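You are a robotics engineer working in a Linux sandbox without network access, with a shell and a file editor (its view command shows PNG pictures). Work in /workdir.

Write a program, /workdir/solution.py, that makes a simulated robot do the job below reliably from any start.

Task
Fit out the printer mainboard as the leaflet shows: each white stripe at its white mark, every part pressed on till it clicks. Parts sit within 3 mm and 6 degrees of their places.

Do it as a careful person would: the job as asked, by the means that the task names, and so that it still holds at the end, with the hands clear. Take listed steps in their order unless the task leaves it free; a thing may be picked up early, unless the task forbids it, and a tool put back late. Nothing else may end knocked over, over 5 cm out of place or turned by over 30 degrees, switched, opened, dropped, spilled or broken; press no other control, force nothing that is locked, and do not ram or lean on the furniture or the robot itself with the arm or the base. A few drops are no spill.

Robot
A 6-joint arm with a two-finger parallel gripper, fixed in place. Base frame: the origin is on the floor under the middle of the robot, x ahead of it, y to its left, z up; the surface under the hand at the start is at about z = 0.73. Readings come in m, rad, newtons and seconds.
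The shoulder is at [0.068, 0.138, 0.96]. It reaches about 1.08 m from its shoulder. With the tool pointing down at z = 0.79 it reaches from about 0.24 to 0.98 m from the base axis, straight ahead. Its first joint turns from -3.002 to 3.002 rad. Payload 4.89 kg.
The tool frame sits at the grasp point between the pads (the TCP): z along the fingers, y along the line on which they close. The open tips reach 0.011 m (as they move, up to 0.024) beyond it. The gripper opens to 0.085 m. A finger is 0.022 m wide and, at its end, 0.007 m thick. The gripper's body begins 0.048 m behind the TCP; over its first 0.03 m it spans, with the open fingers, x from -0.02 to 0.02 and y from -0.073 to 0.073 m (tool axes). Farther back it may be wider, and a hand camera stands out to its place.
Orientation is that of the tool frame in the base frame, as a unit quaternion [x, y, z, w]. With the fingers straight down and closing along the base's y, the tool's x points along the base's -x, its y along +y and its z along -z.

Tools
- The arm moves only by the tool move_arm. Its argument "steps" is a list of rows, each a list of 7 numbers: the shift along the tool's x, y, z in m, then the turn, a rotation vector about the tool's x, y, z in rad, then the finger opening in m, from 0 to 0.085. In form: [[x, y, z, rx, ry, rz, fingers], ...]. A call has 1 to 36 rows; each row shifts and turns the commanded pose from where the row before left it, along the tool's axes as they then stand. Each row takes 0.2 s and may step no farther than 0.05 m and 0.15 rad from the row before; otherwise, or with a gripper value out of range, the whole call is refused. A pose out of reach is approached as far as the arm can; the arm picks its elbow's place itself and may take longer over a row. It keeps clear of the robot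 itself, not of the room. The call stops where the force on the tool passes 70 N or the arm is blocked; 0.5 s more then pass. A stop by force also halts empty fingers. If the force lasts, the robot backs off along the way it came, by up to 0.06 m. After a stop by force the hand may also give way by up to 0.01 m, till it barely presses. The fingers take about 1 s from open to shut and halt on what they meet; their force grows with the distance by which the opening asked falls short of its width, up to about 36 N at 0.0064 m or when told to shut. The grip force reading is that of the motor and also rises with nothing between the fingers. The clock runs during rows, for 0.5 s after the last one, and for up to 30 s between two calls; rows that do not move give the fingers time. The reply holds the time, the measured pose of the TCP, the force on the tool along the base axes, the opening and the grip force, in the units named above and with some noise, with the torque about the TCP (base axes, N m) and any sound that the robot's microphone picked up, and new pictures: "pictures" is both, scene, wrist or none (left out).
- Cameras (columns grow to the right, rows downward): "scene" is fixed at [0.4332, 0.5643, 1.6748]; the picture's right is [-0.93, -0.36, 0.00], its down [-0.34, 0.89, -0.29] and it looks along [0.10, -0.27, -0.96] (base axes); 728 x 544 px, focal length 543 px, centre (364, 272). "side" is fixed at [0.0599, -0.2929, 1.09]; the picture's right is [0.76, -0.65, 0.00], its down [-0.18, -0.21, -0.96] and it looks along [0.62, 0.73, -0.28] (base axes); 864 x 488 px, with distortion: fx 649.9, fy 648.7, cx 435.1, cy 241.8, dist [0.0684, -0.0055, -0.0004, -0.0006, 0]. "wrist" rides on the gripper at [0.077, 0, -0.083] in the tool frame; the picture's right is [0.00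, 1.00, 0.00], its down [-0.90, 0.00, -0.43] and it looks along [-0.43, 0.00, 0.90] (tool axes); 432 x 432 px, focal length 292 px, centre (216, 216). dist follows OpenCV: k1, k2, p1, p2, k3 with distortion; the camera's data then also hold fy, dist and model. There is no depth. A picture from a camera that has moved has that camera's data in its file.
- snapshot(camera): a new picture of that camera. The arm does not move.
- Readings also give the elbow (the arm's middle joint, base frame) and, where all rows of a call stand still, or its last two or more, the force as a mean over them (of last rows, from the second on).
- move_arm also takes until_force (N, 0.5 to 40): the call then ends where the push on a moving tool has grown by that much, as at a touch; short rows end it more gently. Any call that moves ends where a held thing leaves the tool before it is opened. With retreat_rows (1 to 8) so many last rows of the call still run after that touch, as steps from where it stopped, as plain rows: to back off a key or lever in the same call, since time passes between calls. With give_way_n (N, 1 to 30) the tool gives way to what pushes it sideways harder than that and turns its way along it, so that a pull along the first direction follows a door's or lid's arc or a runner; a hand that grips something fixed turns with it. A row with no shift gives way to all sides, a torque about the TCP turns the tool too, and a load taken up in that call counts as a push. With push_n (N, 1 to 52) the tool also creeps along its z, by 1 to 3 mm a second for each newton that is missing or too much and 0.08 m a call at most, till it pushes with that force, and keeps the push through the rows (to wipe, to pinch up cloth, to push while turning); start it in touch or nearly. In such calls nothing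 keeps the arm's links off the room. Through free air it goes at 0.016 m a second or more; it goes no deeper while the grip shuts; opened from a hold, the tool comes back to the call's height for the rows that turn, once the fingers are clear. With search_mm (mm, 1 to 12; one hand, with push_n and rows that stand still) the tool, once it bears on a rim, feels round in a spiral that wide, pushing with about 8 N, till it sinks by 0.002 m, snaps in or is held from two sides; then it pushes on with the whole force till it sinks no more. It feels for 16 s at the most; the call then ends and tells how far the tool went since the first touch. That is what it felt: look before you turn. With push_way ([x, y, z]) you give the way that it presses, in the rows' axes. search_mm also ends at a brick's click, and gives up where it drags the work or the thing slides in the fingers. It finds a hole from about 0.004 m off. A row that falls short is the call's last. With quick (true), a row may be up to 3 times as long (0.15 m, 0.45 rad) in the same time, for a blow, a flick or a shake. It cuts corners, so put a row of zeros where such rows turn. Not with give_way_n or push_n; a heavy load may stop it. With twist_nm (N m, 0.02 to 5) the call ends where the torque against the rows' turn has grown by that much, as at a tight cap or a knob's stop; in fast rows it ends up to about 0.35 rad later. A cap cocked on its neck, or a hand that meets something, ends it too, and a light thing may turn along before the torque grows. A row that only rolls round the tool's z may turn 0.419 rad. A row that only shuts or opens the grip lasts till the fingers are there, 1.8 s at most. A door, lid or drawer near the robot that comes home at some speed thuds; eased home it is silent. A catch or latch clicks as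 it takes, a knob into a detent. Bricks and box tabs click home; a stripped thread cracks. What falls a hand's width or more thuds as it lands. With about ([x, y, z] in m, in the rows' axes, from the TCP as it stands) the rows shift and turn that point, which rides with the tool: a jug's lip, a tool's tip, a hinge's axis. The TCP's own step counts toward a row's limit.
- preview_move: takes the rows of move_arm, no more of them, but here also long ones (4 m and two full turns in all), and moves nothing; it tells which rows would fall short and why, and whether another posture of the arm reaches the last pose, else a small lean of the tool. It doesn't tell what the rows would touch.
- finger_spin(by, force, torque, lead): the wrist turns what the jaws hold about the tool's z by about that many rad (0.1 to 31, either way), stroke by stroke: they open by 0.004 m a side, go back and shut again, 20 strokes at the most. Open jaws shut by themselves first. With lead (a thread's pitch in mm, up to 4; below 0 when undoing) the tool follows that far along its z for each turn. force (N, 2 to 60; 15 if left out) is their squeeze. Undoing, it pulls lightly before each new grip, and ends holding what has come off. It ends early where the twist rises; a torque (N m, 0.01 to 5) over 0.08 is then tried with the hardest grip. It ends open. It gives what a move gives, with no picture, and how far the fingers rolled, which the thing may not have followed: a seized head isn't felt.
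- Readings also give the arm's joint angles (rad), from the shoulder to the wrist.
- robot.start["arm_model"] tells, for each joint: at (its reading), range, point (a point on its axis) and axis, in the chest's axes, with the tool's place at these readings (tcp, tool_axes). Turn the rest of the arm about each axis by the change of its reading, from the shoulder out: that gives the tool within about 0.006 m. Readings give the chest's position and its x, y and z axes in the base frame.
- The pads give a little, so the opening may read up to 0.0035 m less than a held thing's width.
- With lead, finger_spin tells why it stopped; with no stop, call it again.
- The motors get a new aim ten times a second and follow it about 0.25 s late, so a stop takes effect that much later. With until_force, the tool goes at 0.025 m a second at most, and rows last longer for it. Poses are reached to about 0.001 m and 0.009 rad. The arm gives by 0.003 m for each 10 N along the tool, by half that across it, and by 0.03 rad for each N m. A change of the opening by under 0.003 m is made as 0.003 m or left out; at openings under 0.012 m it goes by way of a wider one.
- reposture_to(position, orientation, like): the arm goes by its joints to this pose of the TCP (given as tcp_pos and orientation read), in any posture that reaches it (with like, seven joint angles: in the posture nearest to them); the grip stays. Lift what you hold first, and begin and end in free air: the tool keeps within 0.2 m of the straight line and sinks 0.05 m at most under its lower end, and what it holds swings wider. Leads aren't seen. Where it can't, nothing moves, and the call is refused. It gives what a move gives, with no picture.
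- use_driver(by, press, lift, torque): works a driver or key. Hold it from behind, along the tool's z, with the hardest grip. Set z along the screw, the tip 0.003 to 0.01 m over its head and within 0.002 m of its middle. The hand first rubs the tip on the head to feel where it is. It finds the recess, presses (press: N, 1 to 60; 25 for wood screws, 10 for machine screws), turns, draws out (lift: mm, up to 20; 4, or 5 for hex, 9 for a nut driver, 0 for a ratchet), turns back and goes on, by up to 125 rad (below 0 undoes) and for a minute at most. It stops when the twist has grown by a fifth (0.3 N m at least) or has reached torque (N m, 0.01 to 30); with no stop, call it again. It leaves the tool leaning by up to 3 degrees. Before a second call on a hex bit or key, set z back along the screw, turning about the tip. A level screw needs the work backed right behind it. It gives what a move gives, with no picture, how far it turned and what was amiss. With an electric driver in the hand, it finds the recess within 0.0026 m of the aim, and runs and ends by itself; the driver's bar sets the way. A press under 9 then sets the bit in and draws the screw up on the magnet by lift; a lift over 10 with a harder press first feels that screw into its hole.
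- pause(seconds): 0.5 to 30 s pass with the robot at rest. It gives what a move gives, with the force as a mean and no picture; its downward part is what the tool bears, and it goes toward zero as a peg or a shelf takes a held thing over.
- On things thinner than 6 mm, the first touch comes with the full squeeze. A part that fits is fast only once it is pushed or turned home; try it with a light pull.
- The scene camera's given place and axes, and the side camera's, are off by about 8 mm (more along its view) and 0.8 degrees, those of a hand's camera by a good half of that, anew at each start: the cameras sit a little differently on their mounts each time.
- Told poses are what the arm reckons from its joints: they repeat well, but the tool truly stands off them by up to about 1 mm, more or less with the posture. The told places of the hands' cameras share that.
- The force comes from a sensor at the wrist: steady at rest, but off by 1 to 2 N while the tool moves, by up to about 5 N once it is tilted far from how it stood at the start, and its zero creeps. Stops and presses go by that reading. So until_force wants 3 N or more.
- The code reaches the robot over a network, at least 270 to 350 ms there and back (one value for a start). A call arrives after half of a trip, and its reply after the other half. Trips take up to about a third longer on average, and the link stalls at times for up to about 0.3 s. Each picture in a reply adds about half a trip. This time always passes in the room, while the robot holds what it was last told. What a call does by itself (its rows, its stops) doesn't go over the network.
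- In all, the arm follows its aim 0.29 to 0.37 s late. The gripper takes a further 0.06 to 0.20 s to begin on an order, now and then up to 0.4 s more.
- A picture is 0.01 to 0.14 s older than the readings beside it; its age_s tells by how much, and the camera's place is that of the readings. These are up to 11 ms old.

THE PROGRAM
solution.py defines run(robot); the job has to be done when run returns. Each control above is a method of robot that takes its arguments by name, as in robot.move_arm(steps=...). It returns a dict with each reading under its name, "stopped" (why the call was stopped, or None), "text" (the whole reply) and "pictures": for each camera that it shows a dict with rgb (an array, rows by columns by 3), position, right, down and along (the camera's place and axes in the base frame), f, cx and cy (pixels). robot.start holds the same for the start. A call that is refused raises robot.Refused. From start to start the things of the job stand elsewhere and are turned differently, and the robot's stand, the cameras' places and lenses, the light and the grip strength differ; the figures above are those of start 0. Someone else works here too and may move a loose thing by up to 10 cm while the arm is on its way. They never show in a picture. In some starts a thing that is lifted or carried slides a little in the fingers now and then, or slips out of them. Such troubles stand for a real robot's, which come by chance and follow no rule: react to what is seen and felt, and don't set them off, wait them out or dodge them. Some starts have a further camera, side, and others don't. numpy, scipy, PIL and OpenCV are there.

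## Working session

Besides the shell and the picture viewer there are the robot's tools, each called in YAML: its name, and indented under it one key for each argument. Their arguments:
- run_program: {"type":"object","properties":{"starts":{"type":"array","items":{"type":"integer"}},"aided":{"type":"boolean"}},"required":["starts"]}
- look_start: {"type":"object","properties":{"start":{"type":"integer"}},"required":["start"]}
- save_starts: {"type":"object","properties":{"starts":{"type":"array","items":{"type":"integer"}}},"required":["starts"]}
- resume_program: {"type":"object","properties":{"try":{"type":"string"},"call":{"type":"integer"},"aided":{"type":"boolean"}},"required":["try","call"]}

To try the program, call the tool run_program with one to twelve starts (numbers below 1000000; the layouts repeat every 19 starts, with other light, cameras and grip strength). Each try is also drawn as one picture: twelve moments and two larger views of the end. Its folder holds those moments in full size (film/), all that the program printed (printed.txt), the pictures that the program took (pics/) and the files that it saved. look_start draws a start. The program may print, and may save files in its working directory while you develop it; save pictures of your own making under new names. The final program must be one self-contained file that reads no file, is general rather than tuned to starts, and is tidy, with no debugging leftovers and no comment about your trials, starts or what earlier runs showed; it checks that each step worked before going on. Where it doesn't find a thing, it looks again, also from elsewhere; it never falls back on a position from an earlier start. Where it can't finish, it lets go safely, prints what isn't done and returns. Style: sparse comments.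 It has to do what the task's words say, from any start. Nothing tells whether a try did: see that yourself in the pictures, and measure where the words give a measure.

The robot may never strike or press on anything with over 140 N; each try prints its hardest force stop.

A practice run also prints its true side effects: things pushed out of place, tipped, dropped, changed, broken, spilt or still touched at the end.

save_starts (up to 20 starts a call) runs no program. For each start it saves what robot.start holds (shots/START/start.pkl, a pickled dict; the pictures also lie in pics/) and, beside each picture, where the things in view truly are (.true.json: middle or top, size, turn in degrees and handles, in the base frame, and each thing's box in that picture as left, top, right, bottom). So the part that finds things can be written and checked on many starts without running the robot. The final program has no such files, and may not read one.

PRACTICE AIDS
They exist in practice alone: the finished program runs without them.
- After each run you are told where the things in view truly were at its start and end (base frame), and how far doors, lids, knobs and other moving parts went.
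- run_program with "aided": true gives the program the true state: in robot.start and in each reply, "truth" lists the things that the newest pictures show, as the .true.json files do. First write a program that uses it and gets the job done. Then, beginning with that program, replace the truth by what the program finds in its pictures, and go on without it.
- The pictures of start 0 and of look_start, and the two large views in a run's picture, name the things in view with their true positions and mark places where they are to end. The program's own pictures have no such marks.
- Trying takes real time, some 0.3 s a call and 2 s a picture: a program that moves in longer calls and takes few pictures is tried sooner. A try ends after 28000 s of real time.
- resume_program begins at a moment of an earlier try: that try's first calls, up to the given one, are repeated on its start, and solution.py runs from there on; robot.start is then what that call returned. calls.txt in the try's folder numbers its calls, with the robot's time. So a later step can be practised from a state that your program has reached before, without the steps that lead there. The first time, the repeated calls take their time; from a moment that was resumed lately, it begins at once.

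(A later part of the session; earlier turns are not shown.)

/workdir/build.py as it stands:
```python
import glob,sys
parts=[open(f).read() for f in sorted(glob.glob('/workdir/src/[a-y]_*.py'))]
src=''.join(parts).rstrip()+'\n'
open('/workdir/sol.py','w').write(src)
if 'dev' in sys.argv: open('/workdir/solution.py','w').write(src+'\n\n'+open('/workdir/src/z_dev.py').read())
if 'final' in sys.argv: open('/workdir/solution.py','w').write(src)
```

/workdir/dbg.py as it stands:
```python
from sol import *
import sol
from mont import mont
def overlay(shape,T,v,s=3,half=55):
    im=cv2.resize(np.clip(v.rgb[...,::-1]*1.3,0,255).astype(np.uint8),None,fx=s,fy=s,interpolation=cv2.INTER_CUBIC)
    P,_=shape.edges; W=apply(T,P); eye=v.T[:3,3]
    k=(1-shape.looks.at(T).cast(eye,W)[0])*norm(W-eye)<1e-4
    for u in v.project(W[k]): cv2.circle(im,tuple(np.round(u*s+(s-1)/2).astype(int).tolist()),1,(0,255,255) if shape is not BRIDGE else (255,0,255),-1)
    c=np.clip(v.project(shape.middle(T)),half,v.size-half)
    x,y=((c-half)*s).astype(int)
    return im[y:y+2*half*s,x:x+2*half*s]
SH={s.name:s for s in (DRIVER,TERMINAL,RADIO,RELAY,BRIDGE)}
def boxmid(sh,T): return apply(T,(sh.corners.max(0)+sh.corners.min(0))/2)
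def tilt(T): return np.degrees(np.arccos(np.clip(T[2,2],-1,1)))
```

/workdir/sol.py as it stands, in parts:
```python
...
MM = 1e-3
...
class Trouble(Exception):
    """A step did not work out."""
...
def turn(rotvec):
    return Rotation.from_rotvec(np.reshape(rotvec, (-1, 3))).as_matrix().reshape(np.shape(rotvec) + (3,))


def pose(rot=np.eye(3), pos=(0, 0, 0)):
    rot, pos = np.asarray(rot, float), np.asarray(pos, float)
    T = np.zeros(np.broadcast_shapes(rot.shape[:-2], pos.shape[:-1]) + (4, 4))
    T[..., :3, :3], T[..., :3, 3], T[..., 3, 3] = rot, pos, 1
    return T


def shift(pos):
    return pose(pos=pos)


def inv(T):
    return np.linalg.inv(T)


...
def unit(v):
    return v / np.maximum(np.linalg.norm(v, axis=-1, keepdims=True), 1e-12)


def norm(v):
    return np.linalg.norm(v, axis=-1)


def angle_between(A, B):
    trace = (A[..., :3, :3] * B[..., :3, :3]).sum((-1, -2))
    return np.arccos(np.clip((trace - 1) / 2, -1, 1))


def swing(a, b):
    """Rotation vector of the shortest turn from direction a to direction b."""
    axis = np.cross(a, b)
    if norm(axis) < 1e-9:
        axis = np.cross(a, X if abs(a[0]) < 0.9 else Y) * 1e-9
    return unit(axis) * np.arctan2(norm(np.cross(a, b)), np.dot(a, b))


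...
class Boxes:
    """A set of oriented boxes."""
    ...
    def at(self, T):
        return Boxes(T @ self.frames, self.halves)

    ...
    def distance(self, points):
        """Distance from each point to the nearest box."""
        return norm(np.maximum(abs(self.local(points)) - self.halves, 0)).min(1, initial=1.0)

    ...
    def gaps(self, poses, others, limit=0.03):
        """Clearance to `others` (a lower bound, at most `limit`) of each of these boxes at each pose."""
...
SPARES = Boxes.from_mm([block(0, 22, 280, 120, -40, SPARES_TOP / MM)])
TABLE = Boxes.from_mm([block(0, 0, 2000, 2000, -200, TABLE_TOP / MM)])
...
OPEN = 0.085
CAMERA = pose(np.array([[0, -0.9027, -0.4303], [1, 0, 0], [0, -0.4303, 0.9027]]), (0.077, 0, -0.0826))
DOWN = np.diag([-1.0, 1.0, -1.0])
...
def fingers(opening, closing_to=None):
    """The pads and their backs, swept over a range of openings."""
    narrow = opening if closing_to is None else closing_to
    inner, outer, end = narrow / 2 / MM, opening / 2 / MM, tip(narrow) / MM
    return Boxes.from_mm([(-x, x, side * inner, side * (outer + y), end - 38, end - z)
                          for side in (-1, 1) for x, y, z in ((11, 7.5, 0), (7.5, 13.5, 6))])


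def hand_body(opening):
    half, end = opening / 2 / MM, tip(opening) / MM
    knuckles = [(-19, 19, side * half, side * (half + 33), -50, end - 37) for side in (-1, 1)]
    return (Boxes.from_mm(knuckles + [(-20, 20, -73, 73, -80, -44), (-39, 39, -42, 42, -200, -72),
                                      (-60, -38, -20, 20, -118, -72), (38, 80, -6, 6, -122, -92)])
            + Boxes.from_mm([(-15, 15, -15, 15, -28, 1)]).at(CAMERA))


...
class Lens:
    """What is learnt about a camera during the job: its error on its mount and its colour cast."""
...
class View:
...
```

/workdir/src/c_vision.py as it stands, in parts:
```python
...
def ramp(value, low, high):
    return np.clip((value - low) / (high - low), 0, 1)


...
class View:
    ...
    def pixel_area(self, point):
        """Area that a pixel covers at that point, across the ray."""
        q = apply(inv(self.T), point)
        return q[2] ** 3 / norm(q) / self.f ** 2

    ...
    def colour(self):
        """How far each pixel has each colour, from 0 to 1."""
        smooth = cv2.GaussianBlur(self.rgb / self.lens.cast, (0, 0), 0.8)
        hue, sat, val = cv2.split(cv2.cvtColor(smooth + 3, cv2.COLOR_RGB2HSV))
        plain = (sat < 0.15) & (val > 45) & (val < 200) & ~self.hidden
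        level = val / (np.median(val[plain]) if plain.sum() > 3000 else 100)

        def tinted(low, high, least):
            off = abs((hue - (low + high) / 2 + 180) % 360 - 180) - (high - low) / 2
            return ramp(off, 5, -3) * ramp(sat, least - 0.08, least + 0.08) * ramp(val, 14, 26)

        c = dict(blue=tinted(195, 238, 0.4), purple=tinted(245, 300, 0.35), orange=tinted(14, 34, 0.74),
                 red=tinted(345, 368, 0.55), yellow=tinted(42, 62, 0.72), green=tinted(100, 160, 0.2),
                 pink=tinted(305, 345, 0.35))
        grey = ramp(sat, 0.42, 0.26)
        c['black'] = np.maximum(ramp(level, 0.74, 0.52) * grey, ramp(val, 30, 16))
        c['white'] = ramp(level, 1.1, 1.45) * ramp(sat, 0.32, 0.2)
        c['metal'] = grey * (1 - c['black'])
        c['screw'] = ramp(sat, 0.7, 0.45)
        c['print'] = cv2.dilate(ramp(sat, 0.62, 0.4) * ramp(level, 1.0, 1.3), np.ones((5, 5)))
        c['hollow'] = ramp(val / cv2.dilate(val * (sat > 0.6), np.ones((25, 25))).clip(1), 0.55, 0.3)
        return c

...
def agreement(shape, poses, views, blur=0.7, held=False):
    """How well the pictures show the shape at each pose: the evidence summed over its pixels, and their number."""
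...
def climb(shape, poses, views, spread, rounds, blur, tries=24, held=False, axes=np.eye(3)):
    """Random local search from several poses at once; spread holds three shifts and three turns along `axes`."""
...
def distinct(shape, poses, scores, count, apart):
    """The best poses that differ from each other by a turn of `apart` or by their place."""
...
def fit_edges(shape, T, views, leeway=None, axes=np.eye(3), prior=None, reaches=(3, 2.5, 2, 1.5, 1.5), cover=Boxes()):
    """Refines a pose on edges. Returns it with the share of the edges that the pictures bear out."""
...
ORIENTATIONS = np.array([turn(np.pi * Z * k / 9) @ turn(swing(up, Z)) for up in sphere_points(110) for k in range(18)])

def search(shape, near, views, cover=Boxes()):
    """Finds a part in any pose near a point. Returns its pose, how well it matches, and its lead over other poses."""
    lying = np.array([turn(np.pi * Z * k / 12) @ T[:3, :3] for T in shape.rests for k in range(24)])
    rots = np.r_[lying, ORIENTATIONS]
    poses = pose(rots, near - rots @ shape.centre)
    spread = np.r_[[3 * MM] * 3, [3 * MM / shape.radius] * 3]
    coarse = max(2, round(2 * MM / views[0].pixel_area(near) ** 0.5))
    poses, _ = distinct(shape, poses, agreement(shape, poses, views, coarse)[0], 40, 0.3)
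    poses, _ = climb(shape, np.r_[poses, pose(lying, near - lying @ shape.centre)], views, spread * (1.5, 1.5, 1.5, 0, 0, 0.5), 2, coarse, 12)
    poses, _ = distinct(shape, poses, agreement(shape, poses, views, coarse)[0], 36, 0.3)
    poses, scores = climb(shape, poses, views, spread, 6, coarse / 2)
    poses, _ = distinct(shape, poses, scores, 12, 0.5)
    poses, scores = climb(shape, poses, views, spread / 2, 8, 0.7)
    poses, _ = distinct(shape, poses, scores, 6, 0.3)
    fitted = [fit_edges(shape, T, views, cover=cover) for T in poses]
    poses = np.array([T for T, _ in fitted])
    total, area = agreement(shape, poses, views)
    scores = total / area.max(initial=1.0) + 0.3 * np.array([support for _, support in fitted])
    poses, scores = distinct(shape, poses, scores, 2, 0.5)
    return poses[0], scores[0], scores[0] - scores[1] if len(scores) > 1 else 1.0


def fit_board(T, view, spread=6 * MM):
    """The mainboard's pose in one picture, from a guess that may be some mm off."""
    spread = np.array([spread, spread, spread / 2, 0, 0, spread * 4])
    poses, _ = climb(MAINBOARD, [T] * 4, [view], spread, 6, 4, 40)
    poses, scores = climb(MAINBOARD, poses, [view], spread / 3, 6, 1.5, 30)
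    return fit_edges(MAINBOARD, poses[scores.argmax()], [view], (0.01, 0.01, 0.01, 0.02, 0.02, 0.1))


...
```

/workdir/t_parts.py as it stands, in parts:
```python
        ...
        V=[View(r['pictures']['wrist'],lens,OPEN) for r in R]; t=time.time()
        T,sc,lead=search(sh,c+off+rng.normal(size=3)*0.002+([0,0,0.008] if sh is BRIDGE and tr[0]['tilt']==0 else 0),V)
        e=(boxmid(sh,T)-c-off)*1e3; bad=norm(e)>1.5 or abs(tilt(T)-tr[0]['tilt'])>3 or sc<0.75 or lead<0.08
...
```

View /workdir/v/a.png

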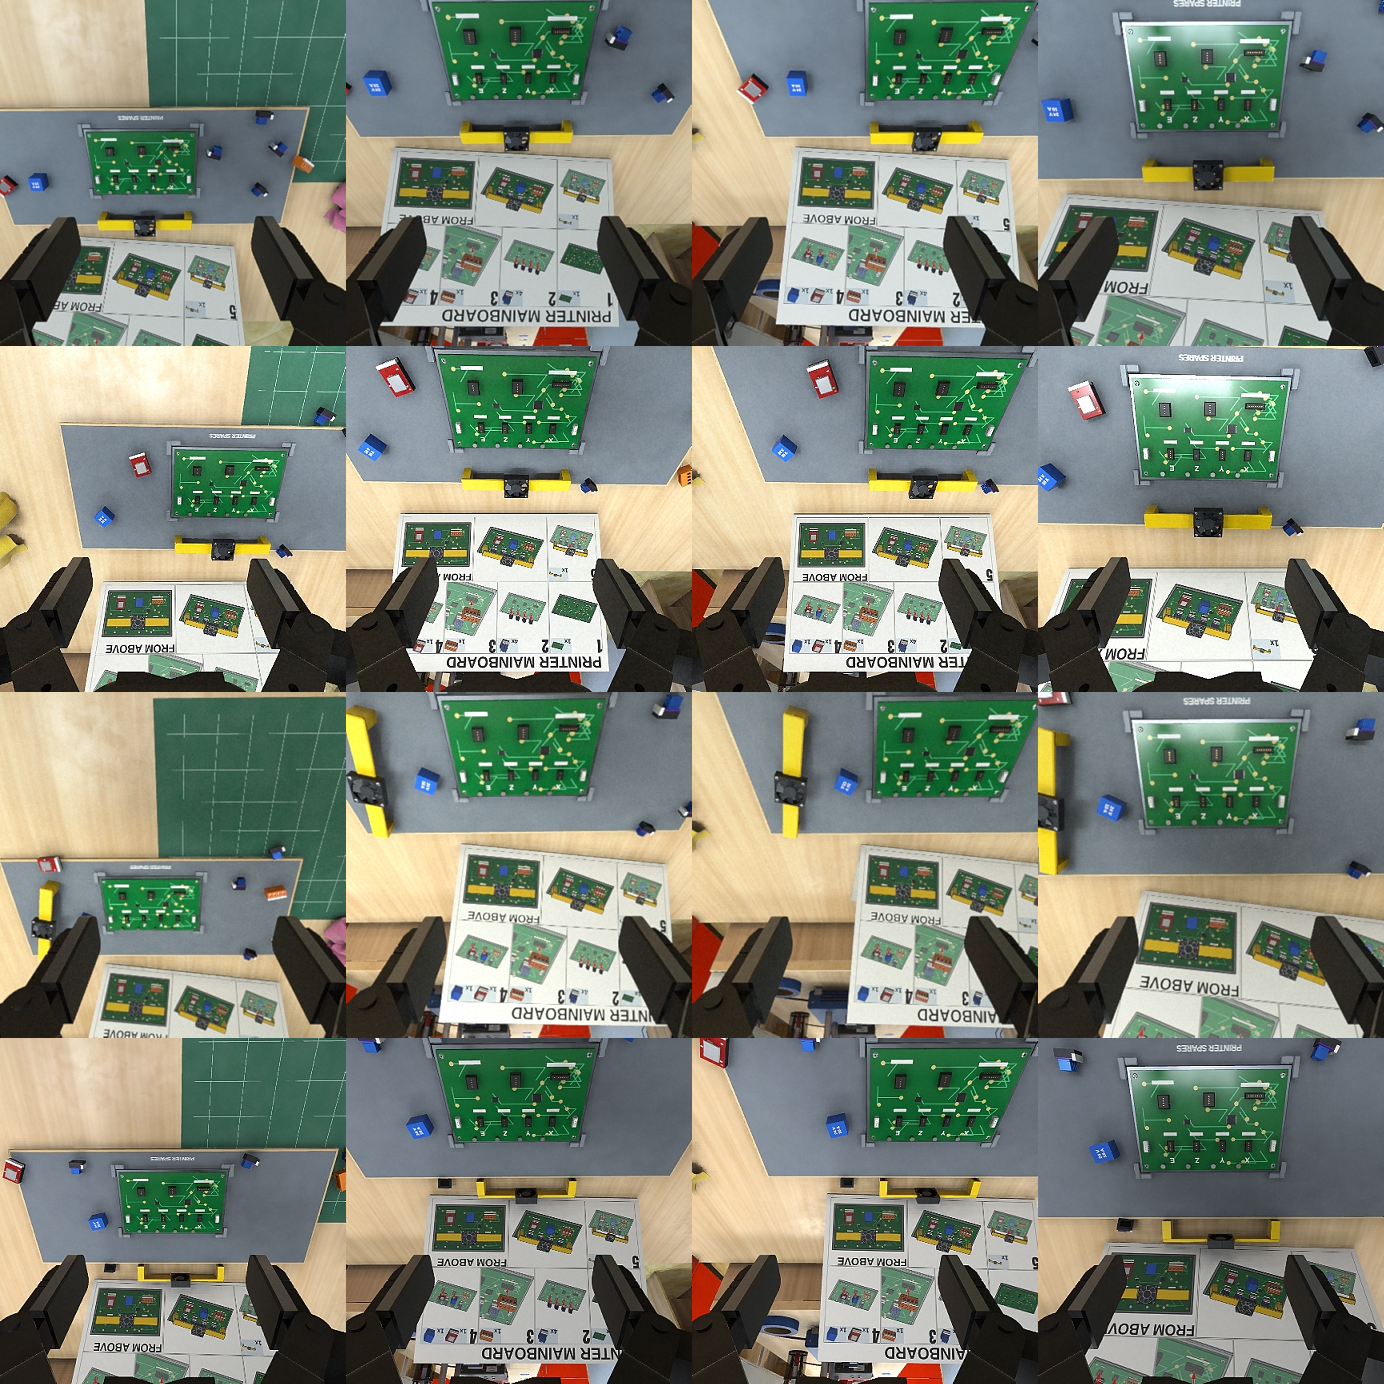

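```bash
cd /workdir && python3 - <<'E'
import re
p='src/c_vision.py'; s=open(p).read()
s=s.replace("orange=tinted(14, 34, 0.74)","orange=tinted(13, 27, 0.58)").replace("red=tinted(345, 368, 0.55)","red=tinted(345, 369, 0.38)")
s=s.replace("""        c['black'] = np.maximum(ramp(level, 0.74, 0.52) * grey, ramp(val, 30, 16))
""","""        dull = np.maximum(grey, ramp(sat, 0.62, 0.5) * (hue < 60))
        c['black'] = np.maximum(ramp(level, 0.68, 0.44) * dull, ramp(val, 30, 16))
""")
s=s.replace("c['white'] = ramp(level, 1.1, 1.45)","c['white'] = ramp(level, 1.0, 1.35)")
old=s[s.index("def search("):s.index("def fit_board(")]
new='''def lying(shape, turns):
    return np.array([pose(turn(2 * np.pi * Z * k / turns)) @ T for T in shape.rests for k in range(turns)])


def search(shape, near, views, ground, cover=Boxes()):
    """Finds a part in any pose near a point. Returns its pose, how well it matches, and its lead over other poses."""
    rots = np.r_[lying(shape, 24)[:, :3, :3], ORIENTATIONS]
    poses = pose(rots, near - rots @ shape.centre)
    spread = np.r_[[3 * MM] * 3, [3 * MM / shape.radius] * 3]
    coarse = max(2, round(2 * MM / views[0].pixel_area(near) ** 0.5))
    best, _ = distinct(shape, poses, agreement(shape, poses, views, coarse)[0], 40, 0.3)
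    poses, scores = climb(shape, np.r_[best, poses[:-len(ORIENTATIONS)]], views, spread * (2, 2, 2, 0, 0, 0.5), 3, coarse, 14)
    poses, _ = distinct(shape, poses, scores, 40, 0.3)
    poses, scores = climb(shape, poses, views, spread, 6, coarse / 2)
    poses, _ = distinct(shape, poses, scores, 16, 0.5)
    poses, scores = climb(shape, poses, views, spread / 2, 8, 0.7)
    poses, _ = distinct(shape, poses, scores, 8, 0.3)
    fitted = [fit_edges(shape, T, views, cover=cover) for T in poses]
    poses = np.array([T for T, _ in fitted])
    total, area = agreement(shape, poses, views)
    unsupported = ramp(abs(shape.solids.gaps(poses, ground).min(1)), 1.5 * MM, 6 * MM)
    scores = total / area.max(initial=1.0) + 0.4 * np.array([support for _, support in fitted]) - 0.15 * unsupported
    poses, scores = distinct(shape, poses, scores, 2, 0.5)
    return poses[0], scores[0], scores[0] - scores[1] if len(scores) > 1 else 1.0


'''
s=s.replace(old,new); open(p,'w').write(s)
p='t_parts.py'; s=open(p).read()
s=s.replace("else 0),V)","else 0),V,(TABLE+SPARES).at(B))").replace("sc<0.75","sc<0.85")
open(p,'w').write(s)
E
python3 build.py && python3 t_calib.py | tail -10 | cut -c1-250 && python3 t_parts.py
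```

```text
1 [102. 113. 122.] [ 3.7 -0.2  3.7] [-0.6  0.8 -0.6] touch -7.44 0.24 [[0.73, 0.74, 0.73, 0.79, 0.79], [0.86, 0.62, 0.84, 0.63, 0.81]] 1.7
2 [125. 136. 144.] [-0.6 -0.4 -8.4] [-0.9  0.7 -0.3] touch -7.85 0.18 [[0.78, 0.82, 0.78, 0.83, 0.88], [0.89, 0.67, 0.83, 0.62, 0.84]] 1.7
3 [112. 124. 137.] [ 1.8 -1.6 -1.7] [-0.3  0.2 -0.4] touch -7.74 0.34 [[0.7, 0.72, 0.67, 0.71, 0.75], [0.83, 0.62, 0.81, 0.61, 0.79]] 1.6
4 [107. 114. 115.] [-2.1 -2.5  3.9] [-0.5 -0.9 -1.2] touch -7.53 0.23 [[0.72, 0.79, 0.74, 0.8, 0.78], [0.86, 0.67, 0.85, 0.63, 0.81]] 1.7
5 [122. 131. 138.] [-1.7 -1.2 -9.8] [-0.9 -0.5 -0.6] touch -8.2 0.3 [[0.7, 0.68, 0.66, 0.71, 0.75], [0.83, 0.63, 0.8, 0.61, 0.79]] 1.7
6 [125. 134. 137.] [-6.1 -2.2  3.8] [ 0.4  0.3 -0.5] touch -8.02 0.29 [[0.7, 0.74, 0.68, 0.76, 0.74], [0.84, 0.67, 0.82, 0.63, 0.8]] 1.6
9 [135. 136. 133.] [-0.7 -3.2 -0.9] [ 0.9 -0.2 -0.8] touch -7.35 0.21 [[0.77, 0.81, 0.74, 0.83, 0.85], [0.86, 0.66, 0.84, 0.63, 0.83]] 1.6
11 [103. 110. 116.] [ 3.7  1.8 -6.6] [-0.1  0.3 -0.1] touch -7.98 0.27 [[0.73, 0.75, 0.71, 0.78, 0.8], [0.84, 0.64, 0.8, 0.63, 0.81]] 1.6
15 [122. 127. 130.] [-4.8 -4.6  6.7] [-0.3 -0.4 -0.8] touch -7.69 0.34 [[0.68, 0.73, 0.66, 0.74, 0.72], [0.83, 0.68, 0.81, 0.63, 0.78]] 1.6
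16 [107. 115. 123.] [ 4.5 -1.9 -5.8] [ 0.6 -0.7 -0.5] touch -7.96 0.19 [[0.74, 0.84, 0.8, 0.87, 0.87], [0.88, 0.72, 0.84, 0.7, 0.84]] 1.6
3 terminal block [0.1 0.7 2. ] tilt 2.1 0 score 0.93 lead 0.51 t 1.2
3 stepper driver [-0.5 -0.1  0.5] tilt 179.6 180 score 0.91 lead 0.03 t 0.8
9 stepper driver [-0.9  0.6  1.2] tilt 90.0 90 score 1.17 lead 0.27 t 0.7
9 terminal block [-0.3  0.3  0.7] tilt 3.1 0 score 1.13 lead 0.42 t 1.3
16 fan bridge [0.4 0.5 0.5] tilt 72.5 74 score 0.77 lead 0.92 t 1.1
73 78
```

```bash
cd /workdir && cat > src/d_arm.py <<'E'
# ---------------------------------------------------------------- the arm

UPPER_ARM, FOREARM, SIDEWAYS, WRIST_LINK, WRIST_TO_TCP = 0.425, 0.392, 0.134, 0.1, 0.242
SHOULDER = np.array([0.06, 0, 0.96])
LINK_RADIUS, BODY_MARGIN = 0.055, 4 * MM


def posture(tools):
    """For each tool pose: whether the arm reaches it, its heading minus the wrist's roll, and points along its last links."""
    tools = np.reshape(tools, (-1, 4, 4))
    x, z = tools[:, :3, 0], tools[:, :3, 2]
    wrist = tools[:, :3, 3] - WRIST_TO_TCP * z - SHOULDER
    pan = np.arctan2(wrist[:, 1], wrist[:, 0]) - np.arcsin(np.minimum(SIDEWAYS / norm(wrist[:, :2]), 1))
    out = np.c_[np.cos(pan), np.sin(pan), 0 * pan]
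    side = np.cross(Z, out)
    link = unit(np.cross(side, z))
    bend = wrist + WRIST_LINK * link - SIDEWAYS * side
    flex = np.arccos(np.clip((norm(bend) ** 2 - UPPER_ARM ** 2 - FOREARM ** 2) / (2 * UPPER_ARM * FOREARM), -1, 1))
    lean = np.arctan2((bend * out).sum(1), bend[:, 2]) - np.arctan2(FOREARM * np.sin(flex), UPPER_ARM + FOREARM * np.cos(flex))
    nod = lean + flex - np.arctan2(link[:, 2], -(link * out).sum(1))
    roll = np.arctan2((np.cross(link, x) * z).sum(1), (link * x).sum(1))
    reached = (flex > 0.45) & (flex < 2.6) & (nod > 0.6) & (nod < 3.3) & (abs(roll) < 2.9) & (abs((z * side).sum(1)) < 0.9)
    elbow = UPPER_ARM * (out * np.sin(lean)[:, None] + Z * np.cos(lean)[:, None])
    points = [bend + (elbow - bend) * t for t in (0.15, 0.3, 0.5)] + [bend + side * t for t in (0, 0.07, 0.15)]
    points += [wrist, wrist - 0.02 * link, wrist + 0.05 * z]
    return reached, pan - roll, np.stack(points, 1) + SHOULDER


def clearance(tools, opening, obstacles, closing_to=None, load=Boxes()):
    """The room that fingers, hand, arm and load have at each tool pose; negative where the pose cannot be taken."""
    reached, _, links = posture(tools)
    room = np.minimum((fingers(opening, closing_to) + load).gaps(tools, obstacles).min(1),
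                      hand_body(opening).gaps(tools, obstacles).min(1) - BODY_MARGIN)
    room = np.minimum(room, obstacles.distance(links).reshape(links.shape[:2]).min(1) - LINK_RADIUS)
    return np.where(reached, room, -1.0)


def tilt(T):
    """Angle between a part's z and the vertical."""
    return np.arccos(np.clip(T[..., 2, 2], -1, 1))


def lean(tools):
    """Angle between the fingers and straight down."""
    return np.pi - tilt(tools)


def glide(start, goal, step=0.045, step_angle=0.135):
    """Poses on a straight way to the goal, rolling the way that keeps the wrist within its range."""
    ends = []
    for T in (start, goal):
        slant = swing(-Z, T[:3, 2])
        level = turn(-slant) @ T[:3, :3] @ DOWN
        rough = posture(T)[1][0]
        yaw = rough + (np.arctan2(level[1, 0], level[0, 0]) - rough + np.pi) % (2 * np.pi) - np.pi
        ends.append(np.r_[T[:3, 3], slant, yaw])
    change = ends[1] - ends[0]
    count = int(max(norm(change[:3]) / step, (norm(change[3:6]) + abs(change[6])) / step_angle)) + 1
    way = ends[0] + change * np.arange(1, count + 1)[:, None] / count
    return pose(turn(way[:, 3:6]) @ turn(way[:, 6:] * Z) @ DOWN, way[:, :3])


def aiming(point, distance, yaw, pitch=0.0):
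    """The tool pose at which the wrist camera looks at a point."""
    return pose(turn(yaw * Z) @ turn(pitch * Y) @ DOWN, point) @ CAMERA @ shift(-distance * Z) @ inv(CAMERA) @ shift(-CAMERA[:3, 3])


class Arm:
    def __init__(self, robot):
        self.robot, self.lens, self.opening = robot, Lens(), OPEN
        self.bias = np.zeros(3)
        self.note(robot.start)

    def note(self, reply):
        """Takes in a reply. The camera's told place is the finer reading of the tool's pose."""
        self.reply, self.width, self.view = reply, reply['gripper_width'], None
        self.tool = pose(Rotation.from_quat(reply['orientation']).as_matrix(), reply['tcp_pos'] + self.bias)
        if 'wrist' in reply.get('pictures', {}):
            self.view = View(reply['pictures']['wrist'], self.lens, self.width)
            self.tool, self.bias = self.view.tool, self.view.tool[:3, 3] - reply['tcp_pos']
        return reply

    def follow(self, poses, hold=0, picture=False, **options):
        """Moves through the poses. Returns why it stopped short, or None."""
        steps = inv(np.r_[[self.tool], poses[:-1]]) @ poses
        rows = np.c_[steps[:, :3, 3], Rotation.from_matrix(steps[:, :3, :3]).as_rotvec(), [self.opening] * len(steps)].tolist()
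        rows += [[0.0] * 6 + [self.opening]] * hold
        while rows:
            batch, rows = rows[:36], rows[36:]
            shot = 'wrist' if picture and not rows else 'none'
            if self.note(self.robot.move_arm(steps=batch, pictures=shot, **options))['stopped']:
                return self.reply['stopped']
        return None

    def go(self, goal, step=0.045, **options):
        return self.follow(glide(self.tool, goal, step), **options)

    def settle(self, goal, picture=False):
        """Goes to a pose in free air and corrects what is left."""
        for _ in range(3):
            stopped = self.go(goal, 0.02, hold=2)
            if stopped:
                raise Trouble(f'the arm stopped: {stopped}')
            if norm(self.tool[:3, 3] - goal[:3, 3]) < 0.5 * MM and angle_between(self.tool, goal) < 0.006:
                break
        return self.look() if picture else None

    def look(self):
        self.view = View(self.robot.snapshot(camera='wrist')['pictures']['wrist'], self.lens, self.width)
        self.tool = self.view.tool
        return self.view

    def grip(self, opening):
        self.opening = float(np.clip(opening, 0, OPEN))
        self.note(self.robot.move_arm(steps=[[0.0] * 6 + [self.opening]]))


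E
python3 build.py && cat > /tmp/t.py <<'E'
import sys; sys.path.insert(0,'/workdir')
from sol import *
import pickle
np.set_printoptions(precision=3,suppress=True,linewidth=200)
L=pickle.load(open('/workdir/runs/004_start6/log.pkl','rb'))
for n,r in L[:14]:
    v=View(r['pictures']['wrist'],Lens()); q=np.array(r['joint angles']); ok,h,P=posture(v.tool)
    print(n,ok,h-(q[0]-q[6]),P[0,2]*2-P[0,3]-r['elbow'])
T=aiming(np.array([.6,.2,.75]),.2,0.5,0.2); C=T@CAMERA; print(C[:3,3]+.2*C[:3,2],T[:3,:3]-turn(.5*Z)@turn(.2*Y)@DOWN)
print(dict(L)['touch']['text'],dict(L)['touch']['stopped'])
E
python3 /tmp/t.py
```

```text
start [ True] [0.002] [-0.002 -0.007  0.   ]
first [ True] [0.002] [ 0.003 -0.007  0.   ]
board [ True] [0.002] [ 0.001 -0.006 -0.   ]
board [ True] [0.001] [ 0.002 -0.007 -0.001]
board [ True] [0.] [ 0.001 -0.006 -0.001]
board [ True] [0.] [ 0.001 -0.007 -0.   ]
board [ True] [0.] [ 0.001 -0.007 -0.001]
leaf [ True] [0.001] [ 0.002 -0.007  0.   ]
leaf [ True] [0.] [-0.    -0.006  0.   ]
survey [ True] [-0.001] [-0.001 -0.006 -0.001]
survey [ True] [-0.] [ 0.002 -0.007 -0.001]
survey [ True] [-0.] [ 0.003 -0.006 -0.001]
survey [ True] [0.002] [ 0.004 -0.005 -0.001]
survey [ True] [-0.001] [ 0.002 -0.007 -0.   ]
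[0.6  0.2  0.75] [[0. 0. 0.]
 [0. 0. 0.]
 [0. 0. 0.]]
time_s: 119.0
tcp_pos: [0.783, 0.3698, 0.7627]
orientation: [0.002, 1.0, 0.0, -0.002]
force: [0.1, 0.4, 0.8]
moment: [-0.07, -0.03, 0.04]
gripper_width: 0.0
finger_force: 27.3
joint angles: [0.305, 0.997, 0.0, 1.07, 2.063, 1.569, 0.309]
elbow: [0.398, 0.1139, 1.191]
joints allow a turn about the tool's z of: [2.618, -3.316]
chest position: [0.0002, 0.0001, 0.96]
chest axes: [[1.0, 0.0, 0.0], [0.0, 1.0, 0.0], [0.0, 0.0, 1.0]]
stopped in row 8: the force on the tool changed by as much as was asked; the commanded pose now lies on the row's line, as far along as the tool got stopped in row 8: the force on the tool changed by as much as was asked; the commanded pose now lies on the row's line, as far along as the tool got
```

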